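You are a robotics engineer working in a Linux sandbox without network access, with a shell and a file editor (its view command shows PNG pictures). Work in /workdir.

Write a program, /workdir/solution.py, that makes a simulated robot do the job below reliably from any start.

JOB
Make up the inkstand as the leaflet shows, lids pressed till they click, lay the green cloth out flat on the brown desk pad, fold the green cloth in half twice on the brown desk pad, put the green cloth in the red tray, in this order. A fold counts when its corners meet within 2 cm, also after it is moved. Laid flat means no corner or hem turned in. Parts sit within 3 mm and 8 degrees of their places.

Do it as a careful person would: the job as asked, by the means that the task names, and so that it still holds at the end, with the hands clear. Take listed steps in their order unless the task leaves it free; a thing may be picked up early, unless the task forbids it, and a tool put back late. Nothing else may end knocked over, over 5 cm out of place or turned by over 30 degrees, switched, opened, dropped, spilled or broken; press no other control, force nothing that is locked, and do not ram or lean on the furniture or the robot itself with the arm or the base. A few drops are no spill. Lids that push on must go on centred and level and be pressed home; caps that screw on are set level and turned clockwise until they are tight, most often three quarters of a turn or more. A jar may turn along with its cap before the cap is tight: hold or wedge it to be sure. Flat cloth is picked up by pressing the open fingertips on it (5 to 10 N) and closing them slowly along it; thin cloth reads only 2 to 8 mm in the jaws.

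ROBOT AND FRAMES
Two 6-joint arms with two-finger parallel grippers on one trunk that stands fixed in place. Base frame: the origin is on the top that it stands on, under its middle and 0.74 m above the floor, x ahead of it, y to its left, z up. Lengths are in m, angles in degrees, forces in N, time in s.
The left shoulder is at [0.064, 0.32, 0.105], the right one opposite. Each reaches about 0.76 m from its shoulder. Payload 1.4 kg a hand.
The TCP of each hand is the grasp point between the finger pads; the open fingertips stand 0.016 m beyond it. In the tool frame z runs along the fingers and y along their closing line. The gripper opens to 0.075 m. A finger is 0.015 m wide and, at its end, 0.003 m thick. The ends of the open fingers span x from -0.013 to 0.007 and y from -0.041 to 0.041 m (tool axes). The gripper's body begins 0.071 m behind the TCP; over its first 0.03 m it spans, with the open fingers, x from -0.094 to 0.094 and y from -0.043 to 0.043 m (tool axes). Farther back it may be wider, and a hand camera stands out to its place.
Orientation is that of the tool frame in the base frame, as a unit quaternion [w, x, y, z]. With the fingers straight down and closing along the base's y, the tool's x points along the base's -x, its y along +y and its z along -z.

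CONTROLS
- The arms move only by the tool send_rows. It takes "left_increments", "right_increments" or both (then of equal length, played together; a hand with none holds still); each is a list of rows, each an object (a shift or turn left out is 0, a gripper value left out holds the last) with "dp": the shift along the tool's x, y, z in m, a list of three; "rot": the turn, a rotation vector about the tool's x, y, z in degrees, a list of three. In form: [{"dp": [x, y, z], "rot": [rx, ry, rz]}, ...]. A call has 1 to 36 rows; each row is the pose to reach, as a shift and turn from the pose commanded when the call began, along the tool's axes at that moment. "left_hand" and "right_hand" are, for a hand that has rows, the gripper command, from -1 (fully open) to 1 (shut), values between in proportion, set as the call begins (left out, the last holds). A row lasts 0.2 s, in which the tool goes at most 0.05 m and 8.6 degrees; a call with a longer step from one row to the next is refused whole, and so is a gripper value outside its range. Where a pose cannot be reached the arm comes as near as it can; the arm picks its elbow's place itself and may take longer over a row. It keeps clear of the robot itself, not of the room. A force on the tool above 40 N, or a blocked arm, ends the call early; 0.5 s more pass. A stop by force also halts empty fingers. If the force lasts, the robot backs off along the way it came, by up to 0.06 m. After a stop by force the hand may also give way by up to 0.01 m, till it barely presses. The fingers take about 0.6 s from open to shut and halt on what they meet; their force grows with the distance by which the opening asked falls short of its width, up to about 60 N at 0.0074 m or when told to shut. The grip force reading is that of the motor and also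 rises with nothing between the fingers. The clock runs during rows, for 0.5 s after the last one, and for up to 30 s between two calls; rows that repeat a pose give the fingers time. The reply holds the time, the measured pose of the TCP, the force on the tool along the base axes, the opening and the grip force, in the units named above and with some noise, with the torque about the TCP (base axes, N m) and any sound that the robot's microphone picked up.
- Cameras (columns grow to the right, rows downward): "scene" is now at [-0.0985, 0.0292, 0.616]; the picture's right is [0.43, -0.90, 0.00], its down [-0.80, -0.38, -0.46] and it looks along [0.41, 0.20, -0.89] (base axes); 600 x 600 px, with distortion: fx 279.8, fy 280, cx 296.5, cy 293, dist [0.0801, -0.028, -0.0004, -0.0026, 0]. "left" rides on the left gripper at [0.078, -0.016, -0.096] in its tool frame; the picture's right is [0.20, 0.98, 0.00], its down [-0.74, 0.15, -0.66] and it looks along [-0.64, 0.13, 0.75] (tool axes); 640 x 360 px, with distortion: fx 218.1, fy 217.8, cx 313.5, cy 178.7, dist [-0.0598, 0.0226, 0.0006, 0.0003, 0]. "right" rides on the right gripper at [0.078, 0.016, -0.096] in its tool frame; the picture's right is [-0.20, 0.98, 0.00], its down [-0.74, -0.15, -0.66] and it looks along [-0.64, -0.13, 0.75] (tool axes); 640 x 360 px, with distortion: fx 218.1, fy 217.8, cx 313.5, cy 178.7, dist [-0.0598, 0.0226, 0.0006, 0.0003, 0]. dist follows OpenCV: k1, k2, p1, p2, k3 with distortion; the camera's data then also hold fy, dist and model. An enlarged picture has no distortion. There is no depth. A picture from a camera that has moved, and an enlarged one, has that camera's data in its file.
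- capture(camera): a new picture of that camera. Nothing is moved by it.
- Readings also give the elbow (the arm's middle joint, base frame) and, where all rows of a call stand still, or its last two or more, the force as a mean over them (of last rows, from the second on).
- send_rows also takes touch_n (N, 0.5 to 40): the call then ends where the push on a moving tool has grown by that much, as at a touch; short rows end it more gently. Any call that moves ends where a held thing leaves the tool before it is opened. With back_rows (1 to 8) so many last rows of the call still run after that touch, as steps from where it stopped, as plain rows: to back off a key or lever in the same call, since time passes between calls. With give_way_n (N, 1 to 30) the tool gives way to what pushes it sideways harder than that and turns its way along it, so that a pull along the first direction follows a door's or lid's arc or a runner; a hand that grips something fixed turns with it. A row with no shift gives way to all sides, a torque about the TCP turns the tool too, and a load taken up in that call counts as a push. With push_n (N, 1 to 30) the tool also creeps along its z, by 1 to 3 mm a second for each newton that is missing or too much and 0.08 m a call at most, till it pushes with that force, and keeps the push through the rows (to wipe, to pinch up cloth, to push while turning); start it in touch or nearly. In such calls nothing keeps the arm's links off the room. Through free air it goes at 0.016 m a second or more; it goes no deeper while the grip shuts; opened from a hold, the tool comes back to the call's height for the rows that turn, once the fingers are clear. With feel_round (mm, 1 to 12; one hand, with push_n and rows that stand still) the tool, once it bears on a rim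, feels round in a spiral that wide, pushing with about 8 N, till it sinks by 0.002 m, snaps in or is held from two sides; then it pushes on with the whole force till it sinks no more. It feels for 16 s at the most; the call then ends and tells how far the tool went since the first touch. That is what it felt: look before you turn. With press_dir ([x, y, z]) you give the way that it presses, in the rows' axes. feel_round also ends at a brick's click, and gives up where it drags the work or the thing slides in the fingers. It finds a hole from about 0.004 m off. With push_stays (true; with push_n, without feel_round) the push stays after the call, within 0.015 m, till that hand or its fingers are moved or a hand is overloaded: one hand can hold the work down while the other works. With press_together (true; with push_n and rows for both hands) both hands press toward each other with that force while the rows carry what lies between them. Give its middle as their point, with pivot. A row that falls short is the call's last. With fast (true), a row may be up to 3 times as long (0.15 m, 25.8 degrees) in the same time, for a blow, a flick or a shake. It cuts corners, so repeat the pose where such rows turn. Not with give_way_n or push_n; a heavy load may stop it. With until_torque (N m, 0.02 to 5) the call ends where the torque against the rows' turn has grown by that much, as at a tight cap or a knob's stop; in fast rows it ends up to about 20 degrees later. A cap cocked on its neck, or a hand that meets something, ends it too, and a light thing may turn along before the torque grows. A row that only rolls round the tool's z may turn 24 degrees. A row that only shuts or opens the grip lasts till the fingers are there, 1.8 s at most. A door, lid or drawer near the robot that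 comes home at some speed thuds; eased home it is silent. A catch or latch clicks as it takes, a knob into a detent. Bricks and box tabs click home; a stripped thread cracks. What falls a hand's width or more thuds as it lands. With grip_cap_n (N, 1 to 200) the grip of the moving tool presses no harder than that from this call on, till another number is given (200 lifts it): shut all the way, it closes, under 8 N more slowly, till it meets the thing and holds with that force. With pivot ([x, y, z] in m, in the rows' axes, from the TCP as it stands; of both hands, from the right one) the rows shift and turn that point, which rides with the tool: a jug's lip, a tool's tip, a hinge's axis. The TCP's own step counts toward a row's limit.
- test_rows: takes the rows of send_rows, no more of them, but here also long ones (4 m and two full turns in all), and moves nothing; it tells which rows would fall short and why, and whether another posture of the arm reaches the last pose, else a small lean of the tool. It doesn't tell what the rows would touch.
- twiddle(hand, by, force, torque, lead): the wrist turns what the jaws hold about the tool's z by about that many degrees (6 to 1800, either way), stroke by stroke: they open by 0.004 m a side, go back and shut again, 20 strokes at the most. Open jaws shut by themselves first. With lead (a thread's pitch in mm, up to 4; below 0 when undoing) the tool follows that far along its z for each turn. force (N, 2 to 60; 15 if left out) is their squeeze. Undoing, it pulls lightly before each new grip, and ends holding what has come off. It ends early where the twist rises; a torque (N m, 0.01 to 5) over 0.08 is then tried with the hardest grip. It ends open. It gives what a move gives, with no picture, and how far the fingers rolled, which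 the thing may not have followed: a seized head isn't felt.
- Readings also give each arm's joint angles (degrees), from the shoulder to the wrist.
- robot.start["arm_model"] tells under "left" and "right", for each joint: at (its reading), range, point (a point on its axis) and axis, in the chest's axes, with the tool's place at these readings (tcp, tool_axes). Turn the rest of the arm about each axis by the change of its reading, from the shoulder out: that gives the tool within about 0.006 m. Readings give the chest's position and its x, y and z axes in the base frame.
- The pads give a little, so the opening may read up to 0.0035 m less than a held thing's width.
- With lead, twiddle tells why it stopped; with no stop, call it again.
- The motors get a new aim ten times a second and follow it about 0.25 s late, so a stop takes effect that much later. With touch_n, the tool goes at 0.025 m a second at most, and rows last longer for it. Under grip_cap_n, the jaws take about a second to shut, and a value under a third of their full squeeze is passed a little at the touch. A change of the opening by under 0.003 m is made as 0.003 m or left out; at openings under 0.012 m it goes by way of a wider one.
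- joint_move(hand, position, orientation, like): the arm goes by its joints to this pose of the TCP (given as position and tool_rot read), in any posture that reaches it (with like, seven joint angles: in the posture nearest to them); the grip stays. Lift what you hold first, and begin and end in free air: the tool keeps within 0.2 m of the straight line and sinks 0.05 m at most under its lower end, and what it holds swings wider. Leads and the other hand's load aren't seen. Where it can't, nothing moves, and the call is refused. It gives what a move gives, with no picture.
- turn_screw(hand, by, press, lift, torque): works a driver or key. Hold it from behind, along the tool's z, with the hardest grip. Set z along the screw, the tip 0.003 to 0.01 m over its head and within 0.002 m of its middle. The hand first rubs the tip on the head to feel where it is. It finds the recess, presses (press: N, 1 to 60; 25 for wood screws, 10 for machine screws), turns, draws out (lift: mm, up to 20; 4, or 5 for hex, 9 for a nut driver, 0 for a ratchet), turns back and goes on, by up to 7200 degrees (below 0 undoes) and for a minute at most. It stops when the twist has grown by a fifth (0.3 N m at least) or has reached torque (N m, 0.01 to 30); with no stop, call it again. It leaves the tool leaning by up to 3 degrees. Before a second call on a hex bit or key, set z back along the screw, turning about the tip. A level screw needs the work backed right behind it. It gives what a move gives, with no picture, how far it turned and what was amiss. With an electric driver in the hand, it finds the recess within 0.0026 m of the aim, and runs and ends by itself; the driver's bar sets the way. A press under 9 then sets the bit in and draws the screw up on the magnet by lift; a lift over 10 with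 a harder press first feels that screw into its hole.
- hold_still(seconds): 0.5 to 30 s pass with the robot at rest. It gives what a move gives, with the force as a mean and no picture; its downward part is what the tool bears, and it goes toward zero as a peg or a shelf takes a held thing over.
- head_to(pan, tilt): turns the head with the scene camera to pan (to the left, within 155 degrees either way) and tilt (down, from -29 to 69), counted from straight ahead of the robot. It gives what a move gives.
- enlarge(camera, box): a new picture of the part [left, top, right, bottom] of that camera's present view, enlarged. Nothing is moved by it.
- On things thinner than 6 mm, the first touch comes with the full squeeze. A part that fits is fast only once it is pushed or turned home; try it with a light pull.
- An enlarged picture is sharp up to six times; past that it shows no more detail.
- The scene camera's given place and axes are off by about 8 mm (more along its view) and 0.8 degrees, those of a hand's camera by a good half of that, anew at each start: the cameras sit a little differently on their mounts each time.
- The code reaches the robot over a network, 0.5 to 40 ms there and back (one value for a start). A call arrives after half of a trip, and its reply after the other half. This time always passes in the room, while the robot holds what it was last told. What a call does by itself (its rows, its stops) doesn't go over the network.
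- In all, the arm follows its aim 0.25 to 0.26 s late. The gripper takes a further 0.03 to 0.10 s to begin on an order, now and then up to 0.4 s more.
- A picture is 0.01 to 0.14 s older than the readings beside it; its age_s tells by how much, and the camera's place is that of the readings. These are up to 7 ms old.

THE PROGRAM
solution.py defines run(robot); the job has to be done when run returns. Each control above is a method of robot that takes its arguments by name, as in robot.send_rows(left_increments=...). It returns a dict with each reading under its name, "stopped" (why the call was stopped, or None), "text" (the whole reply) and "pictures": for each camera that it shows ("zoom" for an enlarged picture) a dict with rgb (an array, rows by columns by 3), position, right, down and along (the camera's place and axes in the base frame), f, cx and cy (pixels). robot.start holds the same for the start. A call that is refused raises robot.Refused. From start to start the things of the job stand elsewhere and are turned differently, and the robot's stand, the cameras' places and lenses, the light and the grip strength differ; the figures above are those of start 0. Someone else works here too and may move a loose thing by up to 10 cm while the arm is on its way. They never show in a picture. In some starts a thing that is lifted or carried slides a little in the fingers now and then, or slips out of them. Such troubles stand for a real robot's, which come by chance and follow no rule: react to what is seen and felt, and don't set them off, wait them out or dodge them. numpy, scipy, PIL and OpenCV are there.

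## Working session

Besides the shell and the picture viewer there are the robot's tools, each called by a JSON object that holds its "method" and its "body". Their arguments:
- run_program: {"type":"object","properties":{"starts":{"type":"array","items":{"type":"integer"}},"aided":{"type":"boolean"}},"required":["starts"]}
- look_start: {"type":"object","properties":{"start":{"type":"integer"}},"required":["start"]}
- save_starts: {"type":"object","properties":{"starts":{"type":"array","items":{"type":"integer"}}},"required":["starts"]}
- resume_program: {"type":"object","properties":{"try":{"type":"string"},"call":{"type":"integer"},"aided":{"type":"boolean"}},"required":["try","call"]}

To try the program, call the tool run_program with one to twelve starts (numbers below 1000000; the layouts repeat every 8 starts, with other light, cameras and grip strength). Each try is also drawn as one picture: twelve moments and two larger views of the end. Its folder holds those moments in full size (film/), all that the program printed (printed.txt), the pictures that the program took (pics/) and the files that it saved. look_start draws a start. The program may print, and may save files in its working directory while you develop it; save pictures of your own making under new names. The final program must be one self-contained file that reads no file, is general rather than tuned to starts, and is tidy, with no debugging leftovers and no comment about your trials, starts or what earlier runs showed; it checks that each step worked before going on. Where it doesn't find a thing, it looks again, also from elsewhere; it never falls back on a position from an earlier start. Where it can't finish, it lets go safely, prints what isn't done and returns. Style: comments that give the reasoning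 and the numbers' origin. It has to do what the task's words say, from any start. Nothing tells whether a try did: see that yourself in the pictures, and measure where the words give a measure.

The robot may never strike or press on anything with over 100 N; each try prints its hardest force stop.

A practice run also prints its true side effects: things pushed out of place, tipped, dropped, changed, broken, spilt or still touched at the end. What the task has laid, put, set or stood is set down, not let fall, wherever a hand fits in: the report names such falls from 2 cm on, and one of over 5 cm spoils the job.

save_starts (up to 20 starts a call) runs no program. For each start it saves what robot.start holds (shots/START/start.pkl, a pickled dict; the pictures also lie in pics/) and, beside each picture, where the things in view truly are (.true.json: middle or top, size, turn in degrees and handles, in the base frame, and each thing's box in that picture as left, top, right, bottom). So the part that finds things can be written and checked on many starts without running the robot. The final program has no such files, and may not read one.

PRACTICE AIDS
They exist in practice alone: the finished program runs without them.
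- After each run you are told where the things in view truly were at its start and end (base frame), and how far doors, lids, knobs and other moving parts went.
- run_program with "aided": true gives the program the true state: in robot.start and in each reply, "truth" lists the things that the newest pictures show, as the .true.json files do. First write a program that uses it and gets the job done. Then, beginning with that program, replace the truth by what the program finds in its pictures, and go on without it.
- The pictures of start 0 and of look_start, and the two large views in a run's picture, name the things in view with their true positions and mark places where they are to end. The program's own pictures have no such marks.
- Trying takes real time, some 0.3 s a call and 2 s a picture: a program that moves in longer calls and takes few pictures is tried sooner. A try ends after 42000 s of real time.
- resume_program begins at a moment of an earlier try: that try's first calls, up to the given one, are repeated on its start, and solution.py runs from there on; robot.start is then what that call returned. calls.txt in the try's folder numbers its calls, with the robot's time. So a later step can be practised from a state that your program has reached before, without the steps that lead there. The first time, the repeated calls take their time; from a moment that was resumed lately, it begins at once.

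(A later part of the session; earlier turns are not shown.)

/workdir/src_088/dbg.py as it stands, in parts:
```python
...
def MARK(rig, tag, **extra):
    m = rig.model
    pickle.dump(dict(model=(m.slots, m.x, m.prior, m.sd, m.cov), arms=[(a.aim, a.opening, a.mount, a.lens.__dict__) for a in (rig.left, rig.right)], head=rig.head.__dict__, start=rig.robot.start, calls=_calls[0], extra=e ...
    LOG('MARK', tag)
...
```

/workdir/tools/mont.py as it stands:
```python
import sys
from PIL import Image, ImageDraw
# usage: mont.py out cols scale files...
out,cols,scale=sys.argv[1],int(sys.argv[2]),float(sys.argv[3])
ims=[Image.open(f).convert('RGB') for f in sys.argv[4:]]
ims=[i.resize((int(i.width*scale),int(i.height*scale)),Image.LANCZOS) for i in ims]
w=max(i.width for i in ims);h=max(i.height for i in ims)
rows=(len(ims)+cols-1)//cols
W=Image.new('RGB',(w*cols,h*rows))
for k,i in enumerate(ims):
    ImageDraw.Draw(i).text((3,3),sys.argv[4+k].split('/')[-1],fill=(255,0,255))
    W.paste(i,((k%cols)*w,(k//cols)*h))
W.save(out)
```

{"method": "run_program", "body": {"starts": [36,37,38,39,40,41,42,43,44,45,46,47], "aided": true}}

```text
start 36: the program ran to its end; ended at 33 s after 30 calls; force stops 0; side effects: none; picture: runs/088_start36/film.png
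truly, at the start (base frame, m): inkstand base middle [0.097, 0.565, 0.015], turned 79.0 degrees; inkwell middle [0.264, 0.61, 0.027], turned 95.0 degrees; pen socket middle [0.358, 0.501, 0.022], turned 90.0 degrees; desk pen middle [0.336, 0.45, 0.066], turned 90.0 degrees; inkwell middle [0.336, 0.61, 0.027], turned 86.0 degrees; pen socket middle [0.242, 0.501, 0.022], turned 90.0 degrees; desk pen middle [0.264, 0.45, 0.066], turned 90.0 degrees; sand shaker middle [0.3, 0.501, 0.028], turned 90.0 degrees; inkwell lid middle [0.336, 0.55, 0.015], turned 90.0 degrees; inkwell lid middle [0.264, 0.55, 0.015], turned 90.0 degrees; green cloth middle [0.185, 0.217, 0.025], its own corners [[0.276, 0.157, 0.006], [0.256, 0.236, 0.001], [0.128, 0.3, 0.001], [0.152, 0.144, 0.001]], 18% lying open; brown desk pad top [0.2, 0.215, 0.0], turned 90.0 degrees; red tray inside top [0.287, -0.12, 0.005], turned 97.0 degrees; red tray middle [0.287, -0.12, 0.011], turned 97.0 degrees; inkstand leaflet middle [-0.144, 0.504, 0.133], turned 88.0 degrees; inkstand parts tray middle [0.3, 0.535, 0.019], turned 90.0 degrees
truly, at the end (base frame, m): inkstand base middle [0.097, 0.565, 0.015], turned 79.0 degrees; inkwell middle [0.264, 0.61, 0.027], turned 95.0 degrees; pen socket middle [0.358, 0.501, 0.022], turned 90.0 degrees; desk pen middle [0.336, 0.45, 0.066], turned 90.0 degrees; inkwell middle [0.336, 0.61, 0.027], turned 86.0 degrees; desk pen middle [0.264, 0.45, 0.066], turned 90.0 degrees; sand shaker middle [0.3, 0.501, 0.028], turned 90.0 degrees; inkwell lid middle [0.336, 0.55, 0.015], turned 90.0 degrees; inkwell lid middle [0.264, 0.55, 0.015], turned 90.0 degrees; green cloth middle [0.185, 0.217, 0.025], its own corners [[0.276, 0.157, 0.006], [0.256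, 0.236, 0.001], [0.128, 0.3, 0.001], [0.152, 0.144, 0.001]], 18% lying open; brown desk pad top [0.2, 0.215, 0.0], turned 90.0 degrees; red tray inside top [0.287, -0.12, 0.005], turned 97.0 degrees; inkstand parts tray middle [0.3, 0.535, 0.019], turned 90.0 degrees; red tray middle [0.287, -0.12, 0.011], turned 97.0 degrees
Not done: make up the inkstand, lay the cloth out flat, fold the cloth twice, put the cloth in the tray (the right camera does not see its fingers).

start 37: the program ran to its end; ended at 1561 s after 893 calls; force stops 0; side effects: none; picture: runs/088_start37/film.png
truly, at the start (base frame, m): inkstand base middle [0.112, 0.537, 0.015], turned 93.0 degrees; inkwell middle [0.264, 0.61, 0.027], turned 95.0 degrees; pen socket middle [0.358, 0.501, 0.022], turned 90.0 degrees; desk pen middle [0.336, 0.45, 0.066], turned 90.0 degrees; inkwell middle [0.336, 0.61, 0.027], turned 86.0 degrees; pen socket middle [0.242, 0.501, 0.022], turned 90.0 degrees; desk pen middle [0.264, 0.45, 0.066], turned 90.0 degrees; sand shaker middle [0.3, 0.501, 0.028], turned 90.0 degrees; inkwell lid middle [0.336, 0.55, 0.015], turned 90.0 degrees; inkwell lid middle [0.264, 0.55, 0.015], turned 90.0 degrees; green cloth middle [0.185, 0.217, 0.025], its own corners [[0.276, 0.157, 0.006], [0.256, 0.236, 0.001], [0.128, 0.3, 0.001], [0.152, 0.144, 0.001]], 18% lying open; brown desk pad top [0.2, 0.215, 0.0], turned 90.0 degrees; red tray inside top [0.273, -0.152, 0.005], turned 83.0 degrees; inkstand parts tray middle [0.3, 0.535, 0.019], turned 90.0 degrees; red tray middle [0.273, -0.152, 0.011], turned 83.0 degrees; inkstand leaflet middle [-0.114, 0.584, 0.133], turned 88.0 degrees
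truly, at the end (base frame, m): inkstand base middle [0.112, 0.537, 0.015], turned 93.0 degrees; inkwell middle [0.115, 0.489, 0.034], turned 93.0 degrees; pen socket middle [0.119, 0.439, 0.029], turned 106.0 degrees; desk pen middle [0.116, 0.442, 0.079], turned 160.0 degrees; inkwell middle [0.109, 0.585, 0.034], turned 93.0 degrees; pen socket middle [0.106, 0.635, 0.029], turned 107.0 degrees; desk pen middle [0.107, 0.635, 0.079], turned 136.0 degrees; sand shaker middle [0.112, 0.538, 0.035], turned 87.0 degrees; inkwell lid middle [0.109, 0.585, 0.056], turned 138.0 degrees; inkwell lid middle [0.115, 0.489, 0.056], turned 152.0 degrees; green cloth middle [0.278, -0.157, 0.008], its own corners [[0.345, -0.237, 0.006], [0.35, -0.235, 0.016], [0.345, -0.237, 0.007], [0.342, -0.238, 0.006]], 26% lying open; brown desk pad top [0.2, 0.215, 0.0], turned 90.0 degrees; red tray inside top [0.273, -0.152, 0.005], turned 83.0 degrees; red tray middle [0.273, -0.152, 0.011], turned 83.0 degrees; inkstand parts tray middle [0.3, 0.535, 0.019], turned 90.0 degrees

start 38: the program ran to its end; ended at 2000 s after 1120 calls; force stops 0; side effects: signing cloth is still touched; picture: runs/088_start38/film.png
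truly, at the start (base frame, m): inkstand base middle [0.123, 0.567, 0.015], turned 90.0 degrees; inkwell middle [0.281, 0.623, 0.027], turned 93.0 degrees; pen socket middle [0.371, 0.512, 0.022], turned 88.0 degrees; desk pen middle [0.348, 0.461, 0.066], turned 88.0 degrees; inkwell middle [0.353, 0.621, 0.027], turned 84.0 degrees; pen socket middle [0.256, 0.515, 0.022], turned 88.0 degrees; desk pen middle [0.276, 0.463, 0.066], turned 88.0 degrees; sand shaker middle [0.314, 0.513, 0.028], turned 88.0 degrees; inkwell lid middle [0.351, 0.561, 0.015], turned 88.0 degrees; inkwell lid middle [0.279, 0.563, 0.015], turned 88.0 degrees; green cloth middle [0.185, 0.217, 0.025], its own corners [[0.276, 0.157, 0.006], [0.256, 0.236, 0.001], [0.128, 0.3, 0.001], [0.152, 0.144, 0.001]], 18% lying open; brown desk pad top [0.2, 0.215, 0.0], turned 90.0 degrees; red tray inside top [0.269, -0.143, 0.005], turned 74.0 degrees; inkstand parts tray middle [0.315, 0.547, 0.019], turned 88.0 degrees; red tray middle [0.269, -0.143, 0.011], turned 74.0 degrees; inkstand leaflet middle [-0.158, 0.525, 0.133], turned 80.0 degrees
truly, at the end (base frame, m): inkstand base middle [0.076, 0.593, 0.015], turned 92.0 degrees; inkwell middle [0.078, 0.545, 0.034], turned 93.0 degrees; pen socket middle [0.072, 0.691, 0.029], turned 115.0 degrees; desk pen middle [0.079, 0.497, 0.079], turned 146.0 degrees; inkwell middle [0.073, 0.641, 0.034], turned 93.0 degrees; pen socket middle [0.081, 0.495, 0.029], turned 126.0 degrees; desk pen middle [0.074, 0.688, 0.079], turned 142.0 degrees; sand shaker middle [0.077, 0.593, 0.035], turned 105.0 degrees; inkwell lid middle [0.073, 0.641, 0.056], turned 86.0 degrees; inkwell lid middle [0.078, 0.545, 0.056], turned 126.0 degrees; green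 cloth middle [0.373, 0.172, 0.202], its own corners [[0.335, 0.03, 0.06], [0.346, 0.304, 0.044], [0.412, 0.305, 0.322], [0.377, 0.065, 0.324]], 11% lying open; brown desk pad top [0.2, 0.215, 0.0], turned 90.0 degrees; red tray inside top [0.269, -0.143, 0.005], turned 74.0 degrees; inkstand parts tray middle [0.315, 0.547, 0.019], turned 88.0 degrees; red tray middle [0.269, -0.143, 0.011], turned 74.0 degrees

start 39: the program ran to its end; ended at 1583 s after 867 calls; force stops 0; side effects: none; picture: runs/088_start39/film.png
truly, at the start (base frame, m): inkstand base middle [0.102, 0.561, 0.015], turned 79.0 degrees; inkwell middle [0.264, 0.61, 0.027], turned 95.0 degrees; pen socket middle [0.358, 0.501, 0.022], turned 90.0 degrees; desk pen middle [0.336, 0.45, 0.066], turned 90.0 degrees; inkwell middle [0.336, 0.61, 0.027], turned 86.0 degrees; pen socket middle [0.242, 0.501, 0.022], turned 90.0 degrees; desk pen middle [0.264, 0.45, 0.066], turned 90.0 degrees; sand shaker middle [0.3, 0.501, 0.028], turned 90.0 degrees; inkwell lid middle [0.336, 0.55, 0.015], turned 90.0 degrees; inkwell lid middle [0.264, 0.55, 0.015], turned 90.0 degrees; green cloth middle [0.185, 0.217, 0.025], its own corners [[0.276, 0.157, 0.006], [0.256, 0.236, 0.001], [0.128, 0.3, 0.001], [0.152, 0.144, 0.001]], 18% lying open; brown desk pad top [0.2, 0.215, 0.0], turned 90.0 degrees; red tray inside top [0.303, -0.144, 0.005], turned 93.0 degrees; red tray middle [0.303, -0.144, 0.011], turned 93.0 degrees; inkstand parts tray middle [0.3, 0.535, 0.019], turned 90.0 degrees; inkstand leaflet middle [-0.151, 0.446, 0.133], turned 94.0 degrees
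truly, at the end (base frame, m): inkstand base middle [0.102, 0.561, 0.015], turned 79.0 degrees; inkwell middle [0.093, 0.514, 0.034], turned 79.0 degrees; pen socket middle [0.121, 0.658, 0.029], turned 123.0 degrees; desk pen middle [0.084, 0.464, 0.079], turned 155.0 degrees; inkwell middle [0.112, 0.609, 0.034], turned 79.0 degrees; pen socket middle [0.084, 0.465, 0.029], turned 125.0 degrees; desk pen middle [0.121, 0.658, 0.079], turned 134.0 degrees; sand shaker middle [0.102, 0.561, 0.035], turned 91.0 degrees; inkwell lid middle [0.112, 0.609, 0.056], turned 68.0 degrees; inkwell lid middle [0.093, 0.514, 0.056], turned 161.0 degrees; green cloth middle [0.313, -0.14, 0.01], its own corners [[0.389, -0.207, 0.006], [0.394, -0.202, 0.006], [0.395, -0.208, 0.008], [0.399, -0.211, 0.006]], 25% lying open; brown desk pad top [0.2, 0.215, 0.0], turned 90.0 degrees; red tray inside top [0.303, -0.144, 0.005], turned 93.0 degrees; red tray middle [0.303, -0.144, 0.011], turned 93.0 degrees; inkstand parts tray middle [0.3, 0.534, 0.019], turned 90.0 degrees

start 40: the program ran to its end; ended at 2002 s after 1083 calls; force stops 0; side effects: signing cloth is still touched; picture: runs/088_start40/film.png
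truly, at the start (base frame, m): inkstand base middle [0.11, 0.538, 0.015], turned 94.0 degrees; inkwell middle [0.278, 0.632, 0.027], turned 97.0 degrees; pen socket middle [0.374, 0.525, 0.022], turned 92.0 degrees; desk pen middle [0.354, 0.474, 0.066], turned 92.0 degrees; inkwell middle [0.349, 0.634, 0.027], turned 88.0 degrees; pen socket middle [0.259, 0.522, 0.022], turned 92.0 degrees; desk pen middle [0.285, 0.471, 0.066], turned 93.0 degrees; sand shaker middle [0.317, 0.524, 0.028], turned 92.0 degrees; inkwell lid middle [0.351, 0.574, 0.015], turned 92.0 degrees; inkwell lid middle [0.279, 0.571, 0.015], turned 92.0 degrees; green cloth middle [0.185, 0.217, 0.025], its own corners [[0.276, 0.157, 0.006], [0.256, 0.236, 0.001], [0.128, 0.3, 0.001], [0.152, 0.144, 0.001]], 18% lying open; brown desk pad top [0.2, 0.215, 0.0], turned 90.0 degrees; red tray inside top [0.235, -0.137, 0.005], turned 90.0 degrees; inkstand leaflet middle [-0.139, 0.569, 0.133], turned 78.0 degrees; red tray middle [0.235, -0.137, 0.011], turned 90.0 degrees; inkstand parts tray middle [0.316, 0.558, 0.019], turned 92.0 degrees
truly, at the end (base frame, m): inkstand base middle [0.11, 0.538, 0.015], turned 94.0 degrees; inkwell middle [0.113, 0.49, 0.034], turned 94.0 degrees; pen socket middle [0.104, 0.637, 0.029], turned 89.0 degrees; desk pen middle [0.115, 0.442, 0.079], turned 152.0 degrees; inkwell middle [0.107, 0.586, 0.034], turned 93.0 degrees; pen socket middle [0.117, 0.44, 0.029], turned 109.0 degrees; desk pen middle [0.106, 0.634, 0.079], turned 139.0 degrees; sand shaker middle [0.11, 0.539, 0.035], turned 89.0 degrees; inkwell lid middle [0.113, 0.49, 0.056], turned 173.0 degrees; inkwell lid middle [0.107, 0.586, 0.056], turned 161.0 degrees; green cloth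 middle [0.252, 0.158, 0.004], its own corners [[0.159, 0.306, 0.001], [0.189, 0.148, 0.011], [0.388, 0.096, 0.001], [0.413, 0.275, 0.001]], 63% lying open; brown desk pad top [0.2, 0.215, 0.0], turned 90.0 degrees; red tray inside top [0.235, -0.137, 0.005], turned 90.0 degrees; red tray middle [0.235, -0.137, 0.011], turned 90.0 degrees; inkstand parts tray middle [0.316, 0.557, 0.019], turned 92.0 degrees

start 41: the program ran to its end; ended at 929 s after 542 calls; force stops 0; side effects: none; picture: runs/088_start41/film.png
truly, at the start (base frame, m): inkstand base middle [0.113, 0.559, 0.015], turned 86.0 degrees; inkwell middle [0.294, 0.633, 0.027], turned 88.0 degrees; pen socket middle [0.374, 0.513, 0.022], turned 83.0 degrees; desk pen middle [0.346, 0.465, 0.066], turned 83.0 degrees; inkwell middle [0.366, 0.624, 0.027], turned 79.0 degrees; pen socket middle [0.26, 0.527, 0.022], turned 83.0 degrees; desk pen middle [0.275, 0.474, 0.066], turned 83.0 degrees; sand shaker middle [0.317, 0.52, 0.028], turned 83.0 degrees; inkwell lid middle [0.358, 0.564, 0.015], turned 83.0 degrees; inkwell lid middle [0.287, 0.573, 0.015], turned 83.0 degrees; green cloth middle [0.185, 0.217, 0.025], its own corners [[0.276, 0.157, 0.006], [0.256, 0.236, 0.001], [0.128, 0.3, 0.001], [0.152, 0.144, 0.001]], 18% lying open; brown desk pad top [0.2, 0.215, 0.0], turned 90.0 degrees; red tray inside top [0.264, -0.156, 0.005], turned 95.0 degrees; red tray middle [0.264, -0.156, 0.011], turned 95.0 degrees; inkstand parts tray middle [0.321, 0.554, 0.019], turned 83.0 degrees; inkstand leaflet middle [-0.153, 0.447, 0.133], turned 82.0 degrees
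truly, at the end (base frame, m): inkstand base middle [0.113, 0.559, 0.015], turned 86.0 degrees; inkwell middle [0.11, 0.511, 0.034], turned 86.0 degrees; pen socket middle [0.12, 0.658, 0.029], turned 90.0 degrees; desk pen middle [0.107, 0.461, 0.079], turned 140.0 degrees; inkwell middle [0.116, 0.606, 0.034], turned 86.0 degrees; pen socket middle [0.107, 0.461, 0.029], turned 132.0 degrees; desk pen middle [0.121, 0.655, 0.079], turned 125.0 degrees; sand shaker middle [0.113, 0.56, 0.035], turned 91.0 degrees; inkwell lid middle [0.11, 0.511, 0.056], turned 170.0 degrees; inkwell lid middle [0.116, 0.606, 0.056], turned 152.0 degrees; green cloth middle [0.272, -0.162, 0.008], its own corners [[0.359, -0.22, 0.006], [0.364, -0.218, 0.007], [0.36, -0.218, 0.006], [0.357, -0.224, 0.006]], 27% lying open; brown desk pad top [0.2, 0.215, 0.0], turned 90.0 degrees; red tray inside top [0.264, -0.156, 0.005], turned 95.0 degrees; red tray middle [0.264, -0.156, 0.011], turned 95.0 degrees; inkstand parts tray middle [0.321, 0.554, 0.019], turned 83.0 degrees

start 42: the program ran to its end; ended at 1174 s after 668 calls; force stops 0; side effects: none; picture: runs/088_start42/film.png
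truly, at the start (base frame, m): inkstand base middle [0.108, 0.549, 0.015], turned 91.0 degrees; inkwell middle [0.267, 0.623, 0.027], turned 97.0 degrees; pen socket middle [0.364, 0.516, 0.022], turned 92.0 degrees; desk pen middle [0.344, 0.465, 0.066], turned 92.0 degrees; inkwell middle [0.339, 0.625, 0.027], turned 88.0 degrees; pen socket middle [0.249, 0.513, 0.022], turned 92.0 degrees; desk pen middle [0.272, 0.463, 0.066], turned 92.0 degrees; sand shaker middle [0.307, 0.515, 0.028], turned 92.0 degrees; inkwell lid middle [0.341, 0.565, 0.015], turned 92.0 degrees; inkwell lid middle [0.269, 0.563, 0.015], turned 92.0 degrees; green cloth middle [0.185, 0.217, 0.025], its own corners [[0.276, 0.157, 0.006], [0.256, 0.236, 0.001], [0.128, 0.3, 0.001], [0.152, 0.144, 0.001]], 18% lying open; brown desk pad top [0.2, 0.215, 0.0], turned 90.0 degrees; red tray inside top [0.275, -0.128, 0.005], turned 69.0 degrees; red tray middle [0.275, -0.128, 0.011], turned 69.0 degrees; inkstand leaflet middle [-0.145, 0.495, 0.133], turned 89.0 degrees; inkstand parts tray middle [0.306, 0.549, 0.019], turned 92.0 degrees
truly, at the end (base frame, m): inkstand base middle [0.108, 0.549, 0.015], turned 91.0 degrees; inkwell middle [0.11, 0.5, 0.034], turned 92.0 degrees; pen socket middle [0.106, 0.648, 0.029], turned 91.0 degrees; desk pen middle [0.11, 0.454, 0.079], turned 156.0 degrees; inkwell middle [0.107, 0.596, 0.034], turned 92.0 degrees; pen socket middle [0.111, 0.451, 0.029], turned 139.0 degrees; desk pen middle [0.107, 0.646, 0.079], turned 137.0 degrees; sand shaker middle [0.109, 0.549, 0.035], turned 90.0 degrees; inkwell lid middle [0.107, 0.596, 0.056], turned 120.0 degrees; inkwell lid middle [0.11, 0.5, 0.056], turned 117.0 degrees; green cloth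 middle [0.28, -0.132, 0.009], its own corners [[0.328, -0.224, 0.007], [0.325, -0.225, 0.007], [0.312, -0.227, 0.007], [0.338, -0.224, 0.006]], 26% lying open; brown desk pad top [0.2, 0.215, 0.0], turned 90.0 degrees; red tray inside top [0.275, -0.128, 0.005], turned 69.0 degrees; red tray middle [0.275, -0.128, 0.011], turned 69.0 degrees; inkstand parts tray middle [0.306, 0.548, 0.019], turned 92.0 degrees

start 43: the program ran to its end; ended at 1040 s after 603 calls; force stops 0; side effects: none; picture: runs/088_start43/film.png
truly, at the start (base frame, m): inkstand base middle [0.092, 0.551, 0.015], turned 105.0 degrees; inkwell middle [0.281, 0.644, 0.027], turned 92.0 degrees; pen socket middle [0.368, 0.53, 0.022], turned 87.0 degrees; desk pen middle [0.344, 0.481, 0.066], turned 87.0 degrees; inkwell middle [0.353, 0.64, 0.027], turned 83.0 degrees; pen socket middle [0.253, 0.537, 0.022], turned 87.0 degrees; desk pen middle [0.272, 0.485, 0.066], turned 87.0 degrees; sand shaker middle [0.311, 0.534, 0.028], turned 87.0 degrees; inkwell lid middle [0.349, 0.581, 0.015], turned 87.0 degrees; inkwell lid middle [0.278, 0.584, 0.015], turned 87.0 degrees; green cloth middle [0.185, 0.217, 0.025], its own corners [[0.276, 0.157, 0.006], [0.256, 0.236, 0.001], [0.128, 0.3, 0.001], [0.152, 0.144, 0.001]], 18% lying open; brown desk pad top [0.2, 0.215, 0.0], turned 90.0 degrees; red tray inside top [0.245, -0.132, 0.005], turned 84.0 degrees; inkstand parts tray middle [0.313, 0.568, 0.019], turned 87.0 degrees; red tray middle [0.245, -0.132, 0.011], turned 84.0 degrees; inkstand leaflet middle [-0.14, 0.514, 0.133], turned 88.0 degrees
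truly, at the end (base frame, m): inkstand base middle [0.092, 0.551, 0.015], turned 105.0 degrees; inkwell middle [0.106, 0.504, 0.034], turned 105.0 degrees; pen socket middle [0.066, 0.646, 0.029], turned 100.0 degrees; desk pen middle [0.119, 0.456, 0.079], turned 133.0 degrees; inkwell middle [0.08, 0.597, 0.034], turned 105.0 degrees; pen socket middle [0.118, 0.455, 0.029], turned 122.0 degrees; desk pen middle [0.066, 0.646, 0.079], turned 133.0 degrees; sand shaker middle [0.092, 0.55, 0.035], turned 105.0 degrees; inkwell lid middle [0.08, 0.597, 0.056], turned 167.0 degrees; inkwell lid middle [0.106, 0.504, 0.056], turned 152.0 degrees; green cloth middle [0.255, -0.136, 0.009], its own corners [[0.326, -0.211, 0.008], [0.328, -0.21, 0.006], [0.324, -0.215, 0.007], [0.328, -0.215, 0.007]], 24% lying open; brown desk pad top [0.2, 0.215, 0.0], turned 90.0 degrees; red tray inside top [0.245, -0.132, 0.005], turned 84.0 degrees; inkstand parts tray middle [0.313, 0.567, 0.019], turned 87.0 degrees; red tray middle [0.245, -0.132, 0.011], turned 84.0 degrees

start 44: the program ran to its end; ended at 1014 s after 603 calls; force stops 0; side effects: none; picture: runs/088_start44/film.png
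truly, at the start (base frame, m): inkstand base middle [0.097, 0.565, 0.015], turned 79.0 degrees; inkwell middle [0.264, 0.61, 0.027], turned 95.0 degrees; pen socket middle [0.358, 0.501, 0.022], turned 90.0 degrees; desk pen middle [0.336, 0.45, 0.066], turned 90.0 degrees; inkwell middle [0.336, 0.61, 0.027], turned 86.0 degrees; pen socket middle [0.242, 0.501, 0.022], turned 90.0 degrees; desk pen middle [0.264, 0.45, 0.066], turned 90.0 degrees; sand shaker middle [0.3, 0.501, 0.028], turned 90.0 degrees; inkwell lid middle [0.336, 0.55, 0.015], turned 90.0 degrees; inkwell lid middle [0.264, 0.55, 0.015], turned 90.0 degrees; green cloth middle [0.185, 0.217, 0.025], its own corners [[0.276, 0.157, 0.006], [0.256, 0.236, 0.001], [0.128, 0.3, 0.001], [0.152, 0.144, 0.001]], 18% lying open; brown desk pad top [0.2, 0.215, 0.0], turned 90.0 degrees; red tray inside top [0.287, -0.12, 0.005], turned 97.0 degrees; red tray middle [0.287, -0.12, 0.011], turned 97.0 degrees; inkstand leaflet middle [-0.144, 0.504, 0.133], turned 88.0 degrees; inkstand parts tray middle [0.3, 0.535, 0.019], turned 90.0 degrees
truly, at the end (base frame, m): inkstand base middle [0.097, 0.565, 0.015], turned 79.0 degrees; inkwell middle [0.088, 0.518, 0.034], turned 78.0 degrees; pen socket middle [0.115, 0.662, 0.029], turned 86.0 degrees; desk pen middle [0.078, 0.468, 0.079], turned 155.0 degrees; inkwell middle [0.106, 0.611, 0.034], turned 79.0 degrees; pen socket middle [0.078, 0.469, 0.029], turned 126.0 degrees; desk pen middle [0.115, 0.662, 0.079], turned 134.0 degrees; sand shaker middle [0.097, 0.564, 0.035], turned 91.0 degrees; inkwell lid middle [0.106, 0.611, 0.056], turned 168.0 degrees; inkwell lid middle [0.088, 0.518, 0.056], turned 162.0 degrees; green cloth middle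 [0.299, -0.121, 0.009], its own corners [[0.383, -0.181, 0.006], [0.382, -0.183, 0.006], [0.384, -0.18, 0.009], [0.385, -0.177, 0.01]], 26% lying open; brown desk pad top [0.2, 0.215, 0.0], turned 90.0 degrees; red tray inside top [0.287, -0.12, 0.005], turned 97.0 degrees; inkstand parts tray middle [0.3, 0.535, 0.019], turned 90.0 degrees; red tray middle [0.287, -0.12, 0.011], turned 97.0 degrees

start 45: the program ran to its end; ended at 2002 s after 1116 calls; force stops 0; side effects: none; picture: runs/088_start45/film.png
truly, at the start (base frame, m): inkstand base middle [0.112, 0.537, 0.015], turned 93.0 degrees; inkwell middle [0.264, 0.61, 0.027], turned 95.0 degrees; pen socket middle [0.358, 0.501, 0.022], turned 90.0 degrees; desk pen middle [0.336, 0.45, 0.066], turned 90.0 degrees; inkwell middle [0.336, 0.61, 0.027], turned 86.0 degrees; pen socket middle [0.242, 0.501, 0.022], turned 90.0 degrees; desk pen middle [0.264, 0.45, 0.066], turned 90.0 degrees; sand shaker middle [0.3, 0.501, 0.028], turned 90.0 degrees; inkwell lid middle [0.336, 0.55, 0.015], turned 90.0 degrees; inkwell lid middle [0.264, 0.55, 0.015], turned 90.0 degrees; green cloth middle [0.185, 0.217, 0.025], its own corners [[0.276, 0.157, 0.006], [0.256, 0.236, 0.001], [0.128, 0.3, 0.001], [0.152, 0.144, 0.001]], 18% lying open; brown desk pad top [0.2, 0.215, 0.0], turned 90.0 degrees; red tray inside top [0.273, -0.152, 0.005], turned 83.0 degrees; inkstand parts tray middle [0.3, 0.535, 0.019], turned 90.0 degrees; red tray middle [0.273, -0.152, 0.011], turned 83.0 degrees; inkstand leaflet middle [-0.114, 0.584, 0.133], turned 88.0 degrees
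truly, at the end (base frame, m): inkstand base middle [0.112, 0.537, 0.015], turned 93.0 degrees; inkwell middle [0.116, 0.489, 0.034], turned 93.0 degrees; pen socket middle [0.108, 0.635, 0.029], turned 87.0 degrees; desk pen middle [0.118, 0.442, 0.079], turned 149.0 degrees; inkwell middle [0.11, 0.585, 0.034], turned 93.0 degrees; pen socket middle [0.119, 0.439, 0.029], turned 131.0 degrees; desk pen middle [0.108, 0.636, 0.079], turned 134.0 degrees; sand shaker middle [0.113, 0.536, 0.035], turned 88.0 degrees; inkwell lid middle [0.11, 0.585, 0.056], turned 138.0 degrees; inkwell lid middle [0.116, 0.489, 0.056], turned 154.0 degrees; green cloth middle [0.312, 0.169, 0.005], its own corners [[0.374, 0.102, 0.011], [0.37, 0.093, 0.001], [0.389, 0.097, 0.008], [0.383, 0.098, 0.017]], 25% lying open; brown desk pad top [0.2, 0.215, 0.0], turned 90.0 degrees; inkstand parts tray middle [0.3, 0.534, 0.019], turned 90.0 degrees; red tray middle [0.273, -0.152, 0.011], turned 83.0 degrees

start 46: the program ran to its end; ended at 237 s after 159 calls; force stops 6, the hardest at 53 N; side effects: none; picture: runs/088_start46/film.png
truly, at the start (base frame, m): inkstand base middle [0.123, 0.567, 0.015], turned 90.0 degrees; inkwell middle [0.281, 0.623, 0.027], turned 93.0 degrees; pen socket middle [0.371, 0.512, 0.022], turned 88.0 degrees; desk pen middle [0.348, 0.461, 0.066], turned 88.0 degrees; inkwell middle [0.353, 0.621, 0.027], turned 84.0 degrees; pen socket middle [0.256, 0.515, 0.022], turned 88.0 degrees; desk pen middle [0.276, 0.463, 0.066], turned 88.0 degrees; sand shaker middle [0.314, 0.513, 0.028], turned 88.0 degrees; inkwell lid middle [0.351, 0.561, 0.015], turned 88.0 degrees; inkwell lid middle [0.279, 0.563, 0.015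], turned 88.0 degrees; green cloth middle [0.185, 0.217, 0.025], its own corners [[0.276, 0.157, 0.006], [0.256, 0.236, 0.001], [0.128, 0.3, 0.001], [0.152, 0.144, 0.001]], 18% lying open; brown desk pad top [0.2, 0.215, 0.0], turned 90.0 degrees; red tray inside top [0.269, -0.143, 0.005], turned 74.0 degrees; inkstand parts tray middle [0.315, 0.547, 0.019], turned 88.0 degrees; red tray middle [0.269, -0.143, 0.011], turned 74.0 degrees; inkstand leaflet middle [-0.158, 0.525, 0.133], turned 80.0 degrees
truly, at the end (base frame, m): inkstand base middle [0.123, 0.567, 0.015], turned 90.0 degrees; inkwell middle [0.317, 0.585, 0.024], turned 69.0 degrees; pen socket middle [0.371, 0.511, 0.022], turned 88.0 degrees; desk pen middle [0.348, 0.461, 0.066], turned 88.0 degrees; inkwell middle [0.124, 0.614, 0.034], turned 91.0 degrees; pen socket middle [0.256, 0.515, 0.022], turned 88.0 degrees; desk pen middle [0.276, 0.463, 0.066], turned 88.0 degrees; sand shaker middle [0.314, 0.513, 0.028], turned 88.0 degrees; inkwell lid middle [0.351, 0.561, 0.015], turned 88.0 degrees; inkwell lid middle [0.124, 0.614, 0.056], turned 156.0 degrees; green cloth middle [0.185, 0.217, 0.025], its own corners [[0.276, 0.157, 0.006], [0.256, 0.236, 0.001], [0.128, 0.3, 0.001], [0.152, 0.144, 0.001]], 18% lying open; brown desk pad top [0.2, 0.215, 0.0], turned 90.0 degrees; red tray inside top [0.269, -0.143, 0.005], turned 74.0 degrees; red tray middle [0.269, -0.143, 0.011], turned 74.0 degrees; inkstand parts tray middle [0.315, 0.547, 0.019], turned 88.0 degrees
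Not done: make up the inkstand, lay the cloth out flat, fold the cloth twice, put the cloth in the tray (the gold lid is not in its place).

start 47: the program ran to its end; ended at 2000 s after 1090 calls; force stops 0; side effects: signing cloth is still touched; picture: runs/088_start47/film.png
truly, at the start (base frame, m): inkstand base middle [0.102, 0.561, 0.015], turned 79.0 degrees; inkwell middle [0.264, 0.61, 0.027], turned 95.0 degrees; pen socket middle [0.358, 0.501, 0.022], turned 90.0 degrees; desk pen middle [0.336, 0.45, 0.066], turned 90.0 degrees; inkwell middle [0.336, 0.61, 0.027], turned 86.0 degrees; pen socket middle [0.242, 0.501, 0.022], turned 90.0 degrees; desk pen middle [0.264, 0.45, 0.066], turned 90.0 degrees; sand shaker middle [0.3, 0.501, 0.028], turned 90.0 degrees; inkwell lid middle [0.336, 0.55, 0.015], turned 90.0 degrees; inkwell lid middle [0.264, 0.55, 0.015], turned 90.0 degrees; green cloth middle [0.185, 0.217, 0.025], its own corners [[0.276, 0.157, 0.006], [0.256, 0.236, 0.001], [0.128, 0.3, 0.001], [0.152, 0.144, 0.001]], 18% lying open; brown desk pad top [0.2, 0.215, 0.0], turned 90.0 degrees; red tray inside top [0.303, -0.144, 0.005], turned 93.0 degrees; red tray middle [0.303, -0.144, 0.011], turned 93.0 degrees; inkstand parts tray middle [0.3, 0.535, 0.019], turned 90.0 degrees; inkstand leaflet middle [-0.151, 0.446, 0.133], turned 94.0 degrees
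truly, at the end (base frame, m): inkstand base middle [0.102, 0.561, 0.015], turned 79.0 degrees; inkwell middle [0.094, 0.514, 0.034], turned 78.0 degrees; pen socket middle [0.121, 0.658, 0.029], turned 88.0 degrees; desk pen middle [0.083, 0.467, 0.079], turned 155.0 degrees; inkwell middle [0.111, 0.609, 0.034], turned 79.0 degrees; pen socket middle [0.084, 0.465, 0.029], turned 125.0 degrees; desk pen middle [0.121, 0.659, 0.079], turned 133.0 degrees; sand shaker middle [0.103, 0.561, 0.035], turned 91.0 degrees; inkwell lid middle [0.111, 0.609, 0.056], turned 149.0 degrees; inkwell lid middle [0.094, 0.514, 0.056], turned 161.0 degrees; green cloth middle [0.386, 0.174, 0.223], its own corners [[0.364, 0.041, 0.113], [0.391, 0.085, 0.323], [0.405, 0.307, 0.323], [0.388, 0.306, 0.058]], 16% lying open; brown desk pad top [0.2, 0.215, 0.0], turned 90.0 degrees; red tray inside top [0.303, -0.144, 0.005], turned 93.0 degrees; inkstand parts tray middle [0.3, 0.535, 0.019], turned 90.0 degrees; red tray middle [0.303, -0.144, 0.011], turned 93.0 degrees
```

```bash
cd /workdir; cat > tools/sum.sh <<'EOF'
#!/bin/bash
cd /workdir/runs; for d in $1_start*; do echo "== ${d##*start} $(grep -c 'MARK spread' $d/log.txt) rounds; $(grep -E 'MARK (ink|flat[0-9])$' $d/log.txt | sed 's/MARK //' | tr '\n' ' ') $(tail -1 $d/log.txt | cut -d']' -f1)"; grep -E "TROUBLE|FAILED" $d/log.txt | sed "s/TROUBLE //; s/'//g; s/, play\]/]/; s/; the commanded pose is now the measured one//" | cut -c1-130 | head -${2:-12}; done
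EOF
chmod +x tools/sum.sh; tools/sum.sh 088; python3 tools/folds.py 088
```

```text
== 36 0 rounds;  [28 28s
== 37 15 rounds; [228 343s] ink [483 832s] flat4 [724 1269s] flat3  [893 1561s
[405 693s] a hand does not hold the cloth [pull_open, pinch, check_hold]
[531 906s] the corners of the first fold do not meet [fold_once]
== 38 29 rounds; [227 345s] ink [544 968s] flat4  [1120 2000s
[317 527s] a hand does not hold the cloth [pull_open, pinch, check_hold]
[598 1053s] the lower half does not lie smooth [fold_once]
[873 1540s] a hand does not hold the cloth [hang_out, take_far_edge, scoop, check_hold]
[920 1628s] stopped in row 4 (left hand): the held thing left the tool [pull_open, pinch, move, follow]
[1120 2000s] FAILED SystemError(time cap) [(main, 2346), (do_job, 2327), (spread_out, 2211), (pull_open, 2146), (tauten, 2089), (c
== 39 17 rounds; [237 352s] ink [697 1289s] flat4  [867 1582s
[143 210s] the fingers have missed the steel socket [pick, grasp] 0.0 [0.3536 0.5005 0.0217] [([0.33, 0.579, 0.022], 0), ([0.242, 
[251 376s] the hands cannot get at the cloth [stances_on_hem]
[276 447s] a hand does not hold the cloth [pull_open, tauten, check_hold]
[330 585s] a hand does not hold the cloth [pull_open, pinch, check_hold]
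== 40 27 rounds; [225 339s] ink  [1083 2002s
[257 406s] a hand does not hold the cloth [pull_open, pinch, check_hold]
[716 1296s] a hand does not hold the cloth [hang_out, take_far_edge, scoop, check_hold]
[888 1620s] a hand does not hold the cloth [pull_open, pinch, check_hold]
[986 1802s] stopped in row 17 (right hand): the held thing left the tool [pull_open, tauten, carry, travel]
[1083 2002s] FAILED SystemError(time cap) [(main, 2346), (do_job, 2327), (spread_out, 2204), (hang_out, 2158), (take_far_edge, 204
== 41 6 rounds; [222 336s] ink [373 635s] flat4  [542 929s
== 42 10 rounds; [223 339s] ink [497 877s] flat4  [668 1174s
== 43 7 rounds; [223 338s] ink [434 751s] flat4  [603 1040s
[269 429s] stopped in row 5 (right hand): the held thing left the tool [pull_open, carry_between, carry, travel]
== 44 8 rounds; [221 332s] ink [417 696s] flat4  [603 1014s
[256 398s] a hand does not hold the cloth [pull_open, pinch, check_hold]
== 45 23 rounds; [225 339s] ink [942 1704s] flat4  [1116 2002s
[257 407s] a hand does not hold the cloth [pull_open, pinch, check_hold]
[313 526s] a hand does not hold the cloth [pull_open, pinch, check_hold]
[667 1203s] a hand does not hold the cloth [pull_open, pinch, check_hold]
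[1099 1972s] a corner of the cloth lies short of the others [stow]
[1116 2002s] FAILED SystemError(time cap) [(main, 2346), (do_job, 2327), (spread_out, 2191), (inspect, 2012), (step_aside, 1066), 
== 46 0 rounds;  [156 232s
[84 121s] the fingers have missed the blue inkwell [pick, grasp] 0.0 [0.2784 0.6237 0.0214] [([0.295, 0.597, 0.024], 90), ([0.123,
[105 156s] the blue inkwell is not to be found [pick, survey] 0.0749 [0.2464 0.6454 0.1538] [([0.307, 0.595, 0.024], 90), ([0.123,
[126 190s] stopped in row 6 (left hand): the force on the tool passed its limit at 50 N (the readings are from after the stop) [pi
[132 198s] stopped in row 6 (left hand): the force on the tool passed its limit at 47 N (the readings are from after the stop) [pi
[138 206s] stopped in row 6 (left hand): the force on the tool passed its limit at 48 N (the readings are from after the stop) [pi
[144 215s] stopped in row 6 (left hand): the force on the tool passed its limit at 49 N (the readings are from after the stop) [pi
[150 223s] stopped in row 6 (left hand): the force on the tool passed its limit at 53 N (the readings are from after the stop) [pi
[156 232s] stopped in row 6 (left hand): the force on the tool passed its limit at 50 N (the readings are from after the stop) [pi
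== 47 25 rounds; [226 346s] ink [450 781s] flat4  [1090 2000s
[560 967s] the corners of the second fold do not meet [fold_again]
[928 1700s] a pose was out of reach [pull_open, pinch, set_down, travel]
[1090 2000s] FAILED SystemError(time cap) [(main, 2346), (do_job, 2327), (spread_out, 2211), (pull_open, 2146), (tauten, 2089), (c
37 f1 r( -8,-21) l( 24, -1)
37 f1 r( -9, -2) l( -8,  6) | tn near( -9, -2) far( -8,  6) | dr (  0,  9) ( -1,  2) | f2 13:( -1,  7)( -1,  5)(  1,  2) | sq 13:( -1,  7)( -1,  5)(  1,  2) | end 13:( -3, -1)(  0,  0)(  5,  2)
39 f1 r( -5, -6) l(  3,  3) | tn near( -5, -6) far(  3,  3) | dr ( -4,  3) ( -5, -6) | f2 11:( -4,  4)( -6, -3)( -7,  4) | sq 11:( -4,  4)( -6, -3)( -7,  4) | end 10:( -5, -5)(  5, -9)(  1, -6)
41 f1 r( -4, -3) l(  3, -5) | tn near( -4, -3) far(  3, -5) | dr ( -3,  5) ( -8, -6) | f2 7:( -3,  5)(  3,  1)( -4,  4) | sq 7:( -3,  5)(  3,  1)( -4,  4) | end 9:( -2, -4)(  1,  2)(  5,  2)
42 f1 r(-13, -5) l(  1, -2) | tn near(-13, -5) far(  1, -2) | dr ( -4, 15) ( -6, -2) | f2 23:(-10, 21)( -1,  9)( -4,  9) | sq 23:(-10, 21)( -1,  9)( -4,  9) | end 26:(-26, -3)(-13, -1)(-10,  0)
43 f1 r( -4, -3) l(  2,  4) | tn near( -4, -3) far(  2,  4) | dr ( -3,  2) ( -2, -5) | f2 6:( -3,  1)( -1, -1)( -2,  5) | sq 6:( -3,  1)( -1, -1)( -2,  5) | end 6:( -4, -5)(  0, -5)( -2, -1)
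44 f1 r( -1, -3) l( -2,  8) | tn near( -1, -3) far( -2,  8) | dr ( -2,  2) (  3, -1) | f2 5:( -1,  3)(  1,  1)(  2,  1) | sq 5:( -1,  3)(  1,  1)(  2,  1) | end 7:( -1, -2)(  1,  1)(  2,  4)
45 f1 r(-10,  1) l( -9,  7) | tn near(-10,  1) far( -9,  7) | dr (  0, 13) ( -3,  5) | f2 31:( -7, 19)( 15, 13)(  6,  9) | sq 31:( -7, 19)( 15, 13)(  6,  9)
47 f1 r(-17, -2) l( -7, -1) | tn near(-17, -2) far( -7, -1) | dr ( -4, 19) ( -3,  1) | f2 24:( -8, 23)(  2, 21)( -3, 18)
```

```bash
cd /workdir && python3 tools/rounds.py 9 0.45 088_start40 088_start45:0:22 088_start39:0:14
```

```text
(1863, 1351)
```

View /workdir/pics/m.png

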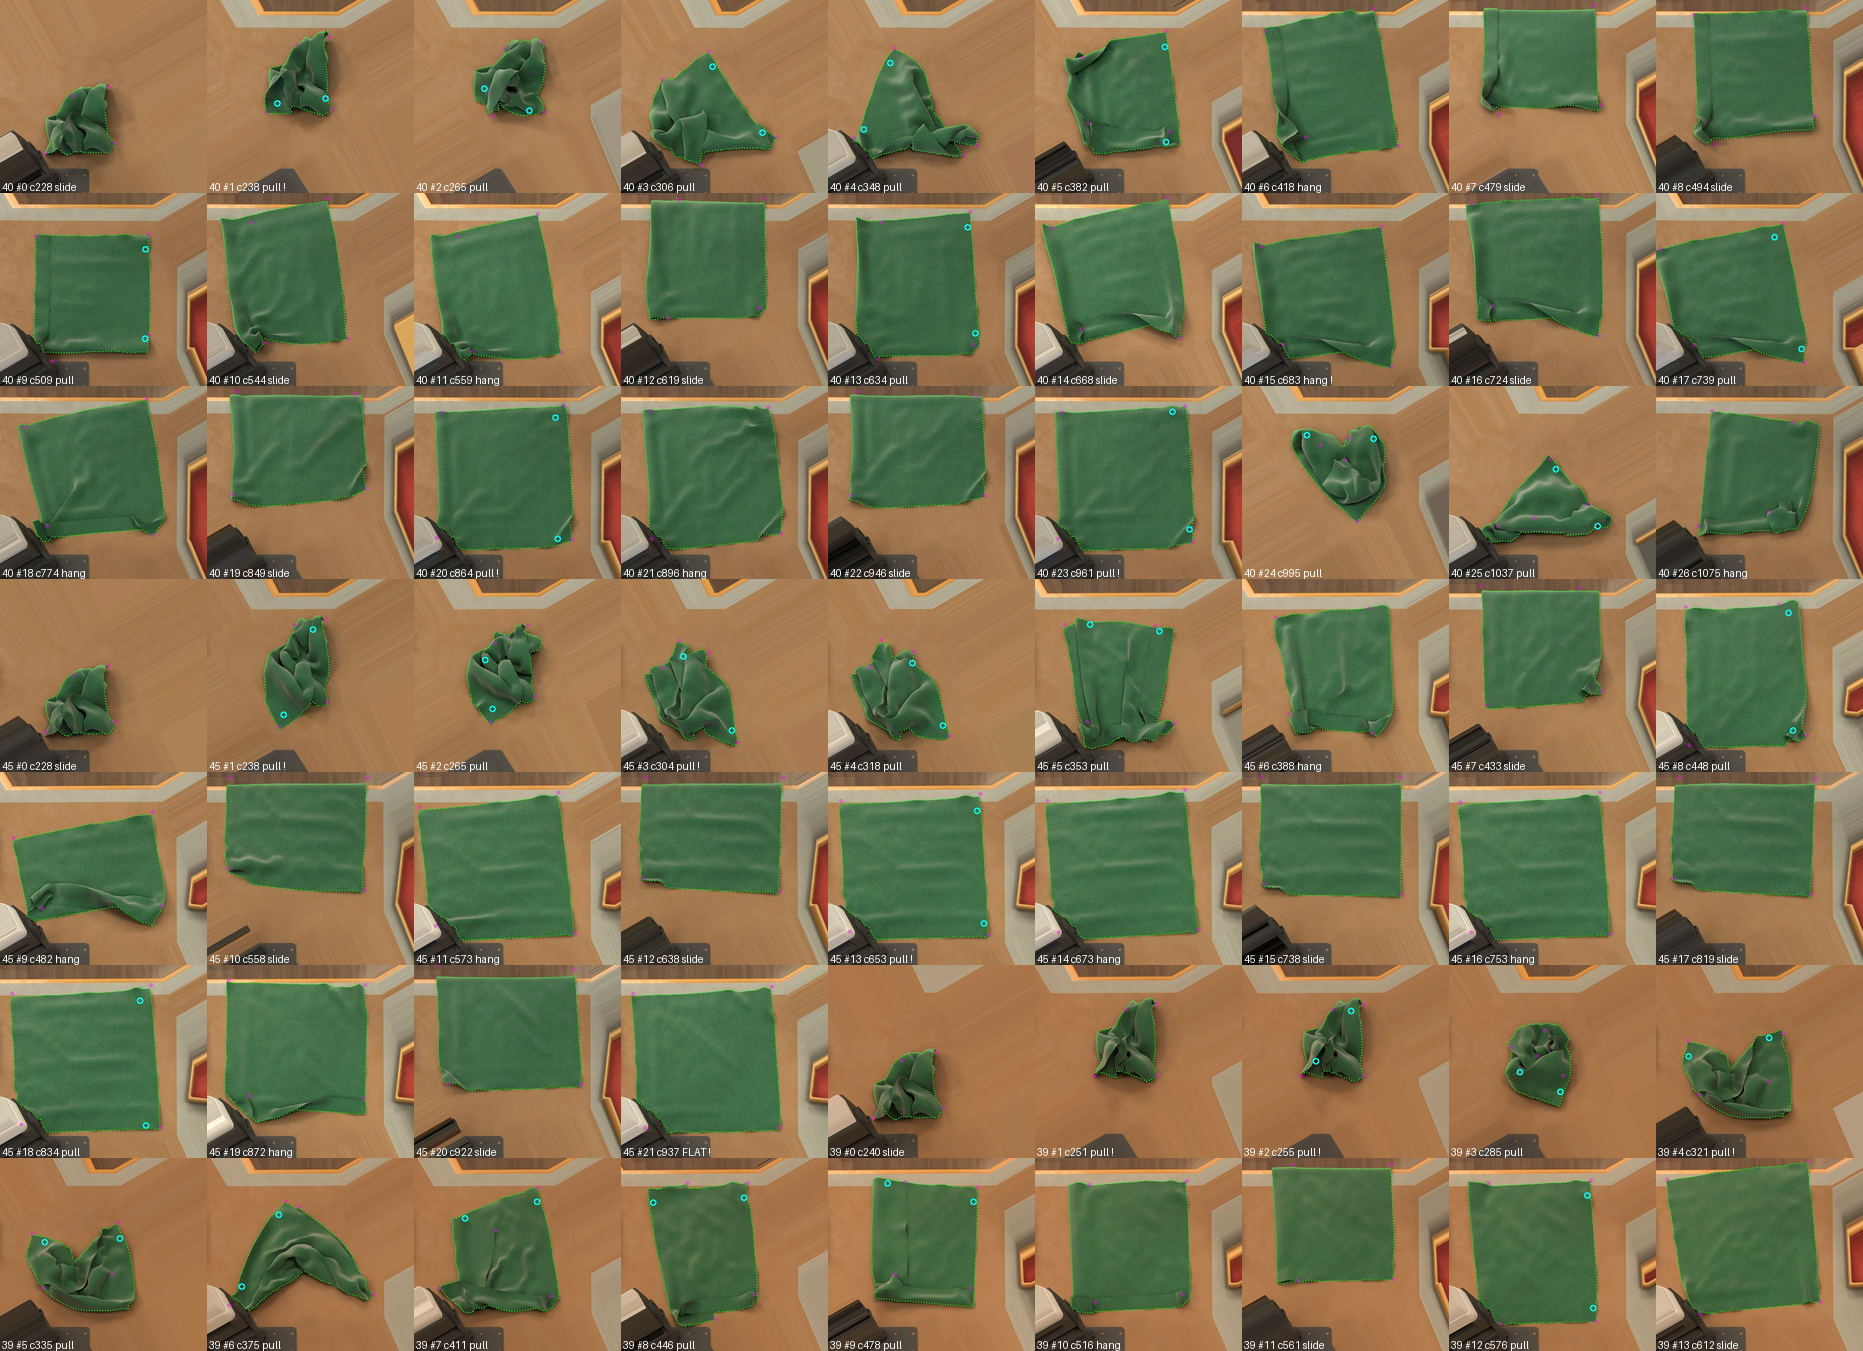

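```bash
cd /workdir && grep -h -E "stance|pinched|tauten" runs/088_start40/log.txt | tail -32 | cut -c1-90 | paste - - - - - | sed 's/\[[0-9]* [0-9]*s\]//g; s/stance//g; s/cost [0-9.]*//g'; python3 tools/mont.py pics/m.png 5 0.6 runs/088_start40/d*_hang.jpg runs/088_start45/d*_hang.jpg; cp pics/m.png pics/m2.png; python3 tools/rounds.py 9 0.45 088_start38 088_start47
```

```text
  left [0.1454 0.0771]  yaw -95 pitch 0	 pinched 0.0025	    tauten 0.148 -> 0.220 7.0	  right [0.3936 0.0895]  yaw 94 pitch 16	 pinched 0.0018
  left [0.1575 0.0725]  yaw -86 pitch 0	 pinched 0.0018	    tauten 0.184 -> 0.244 5.4	  right [0.3714 0.1367]  yaw 56 pitch 24	 pinched 0.0023
  left [0.1224 0.0765]  yaw -96 pitch 0	 pinched 0.0023	    tauten 0.213 -> 0.285 4.1	  right [0.3994 0.085 ]  yaw 52 pitch 16	 pinched 0.0021
  left [0.1295 0.0804]  yaw 4 pitch 0	 pinched 0.0	  left [0.4128 0.0945]  yaw 3 pitch 0	 pinched 0.0018	  right [0.1504 0.0562]  yaw 85 pitch 0
 pinched 0.0009	 TROUBLE stopped in row 17 (right hand): the held thing left the tool; the comm	  right [0.3524 0.1079]  yaw 120 pitch 16	 pinched 0.0023	  left [0.36   0.2555]  yaw -0 pitch 0
 pinched 0.0016	    tauten 0.128 -> 0.284 1.4	  left [0.2844 0.1629]  yaw -51 pitch 0	 pinched 0.0023	  right [0.1579 0.07  ]  yaw 21 pitch 0
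 pinched 0.0039	    tauten 0.124 -> 0.232 7.9			
(1863, 1158)
```

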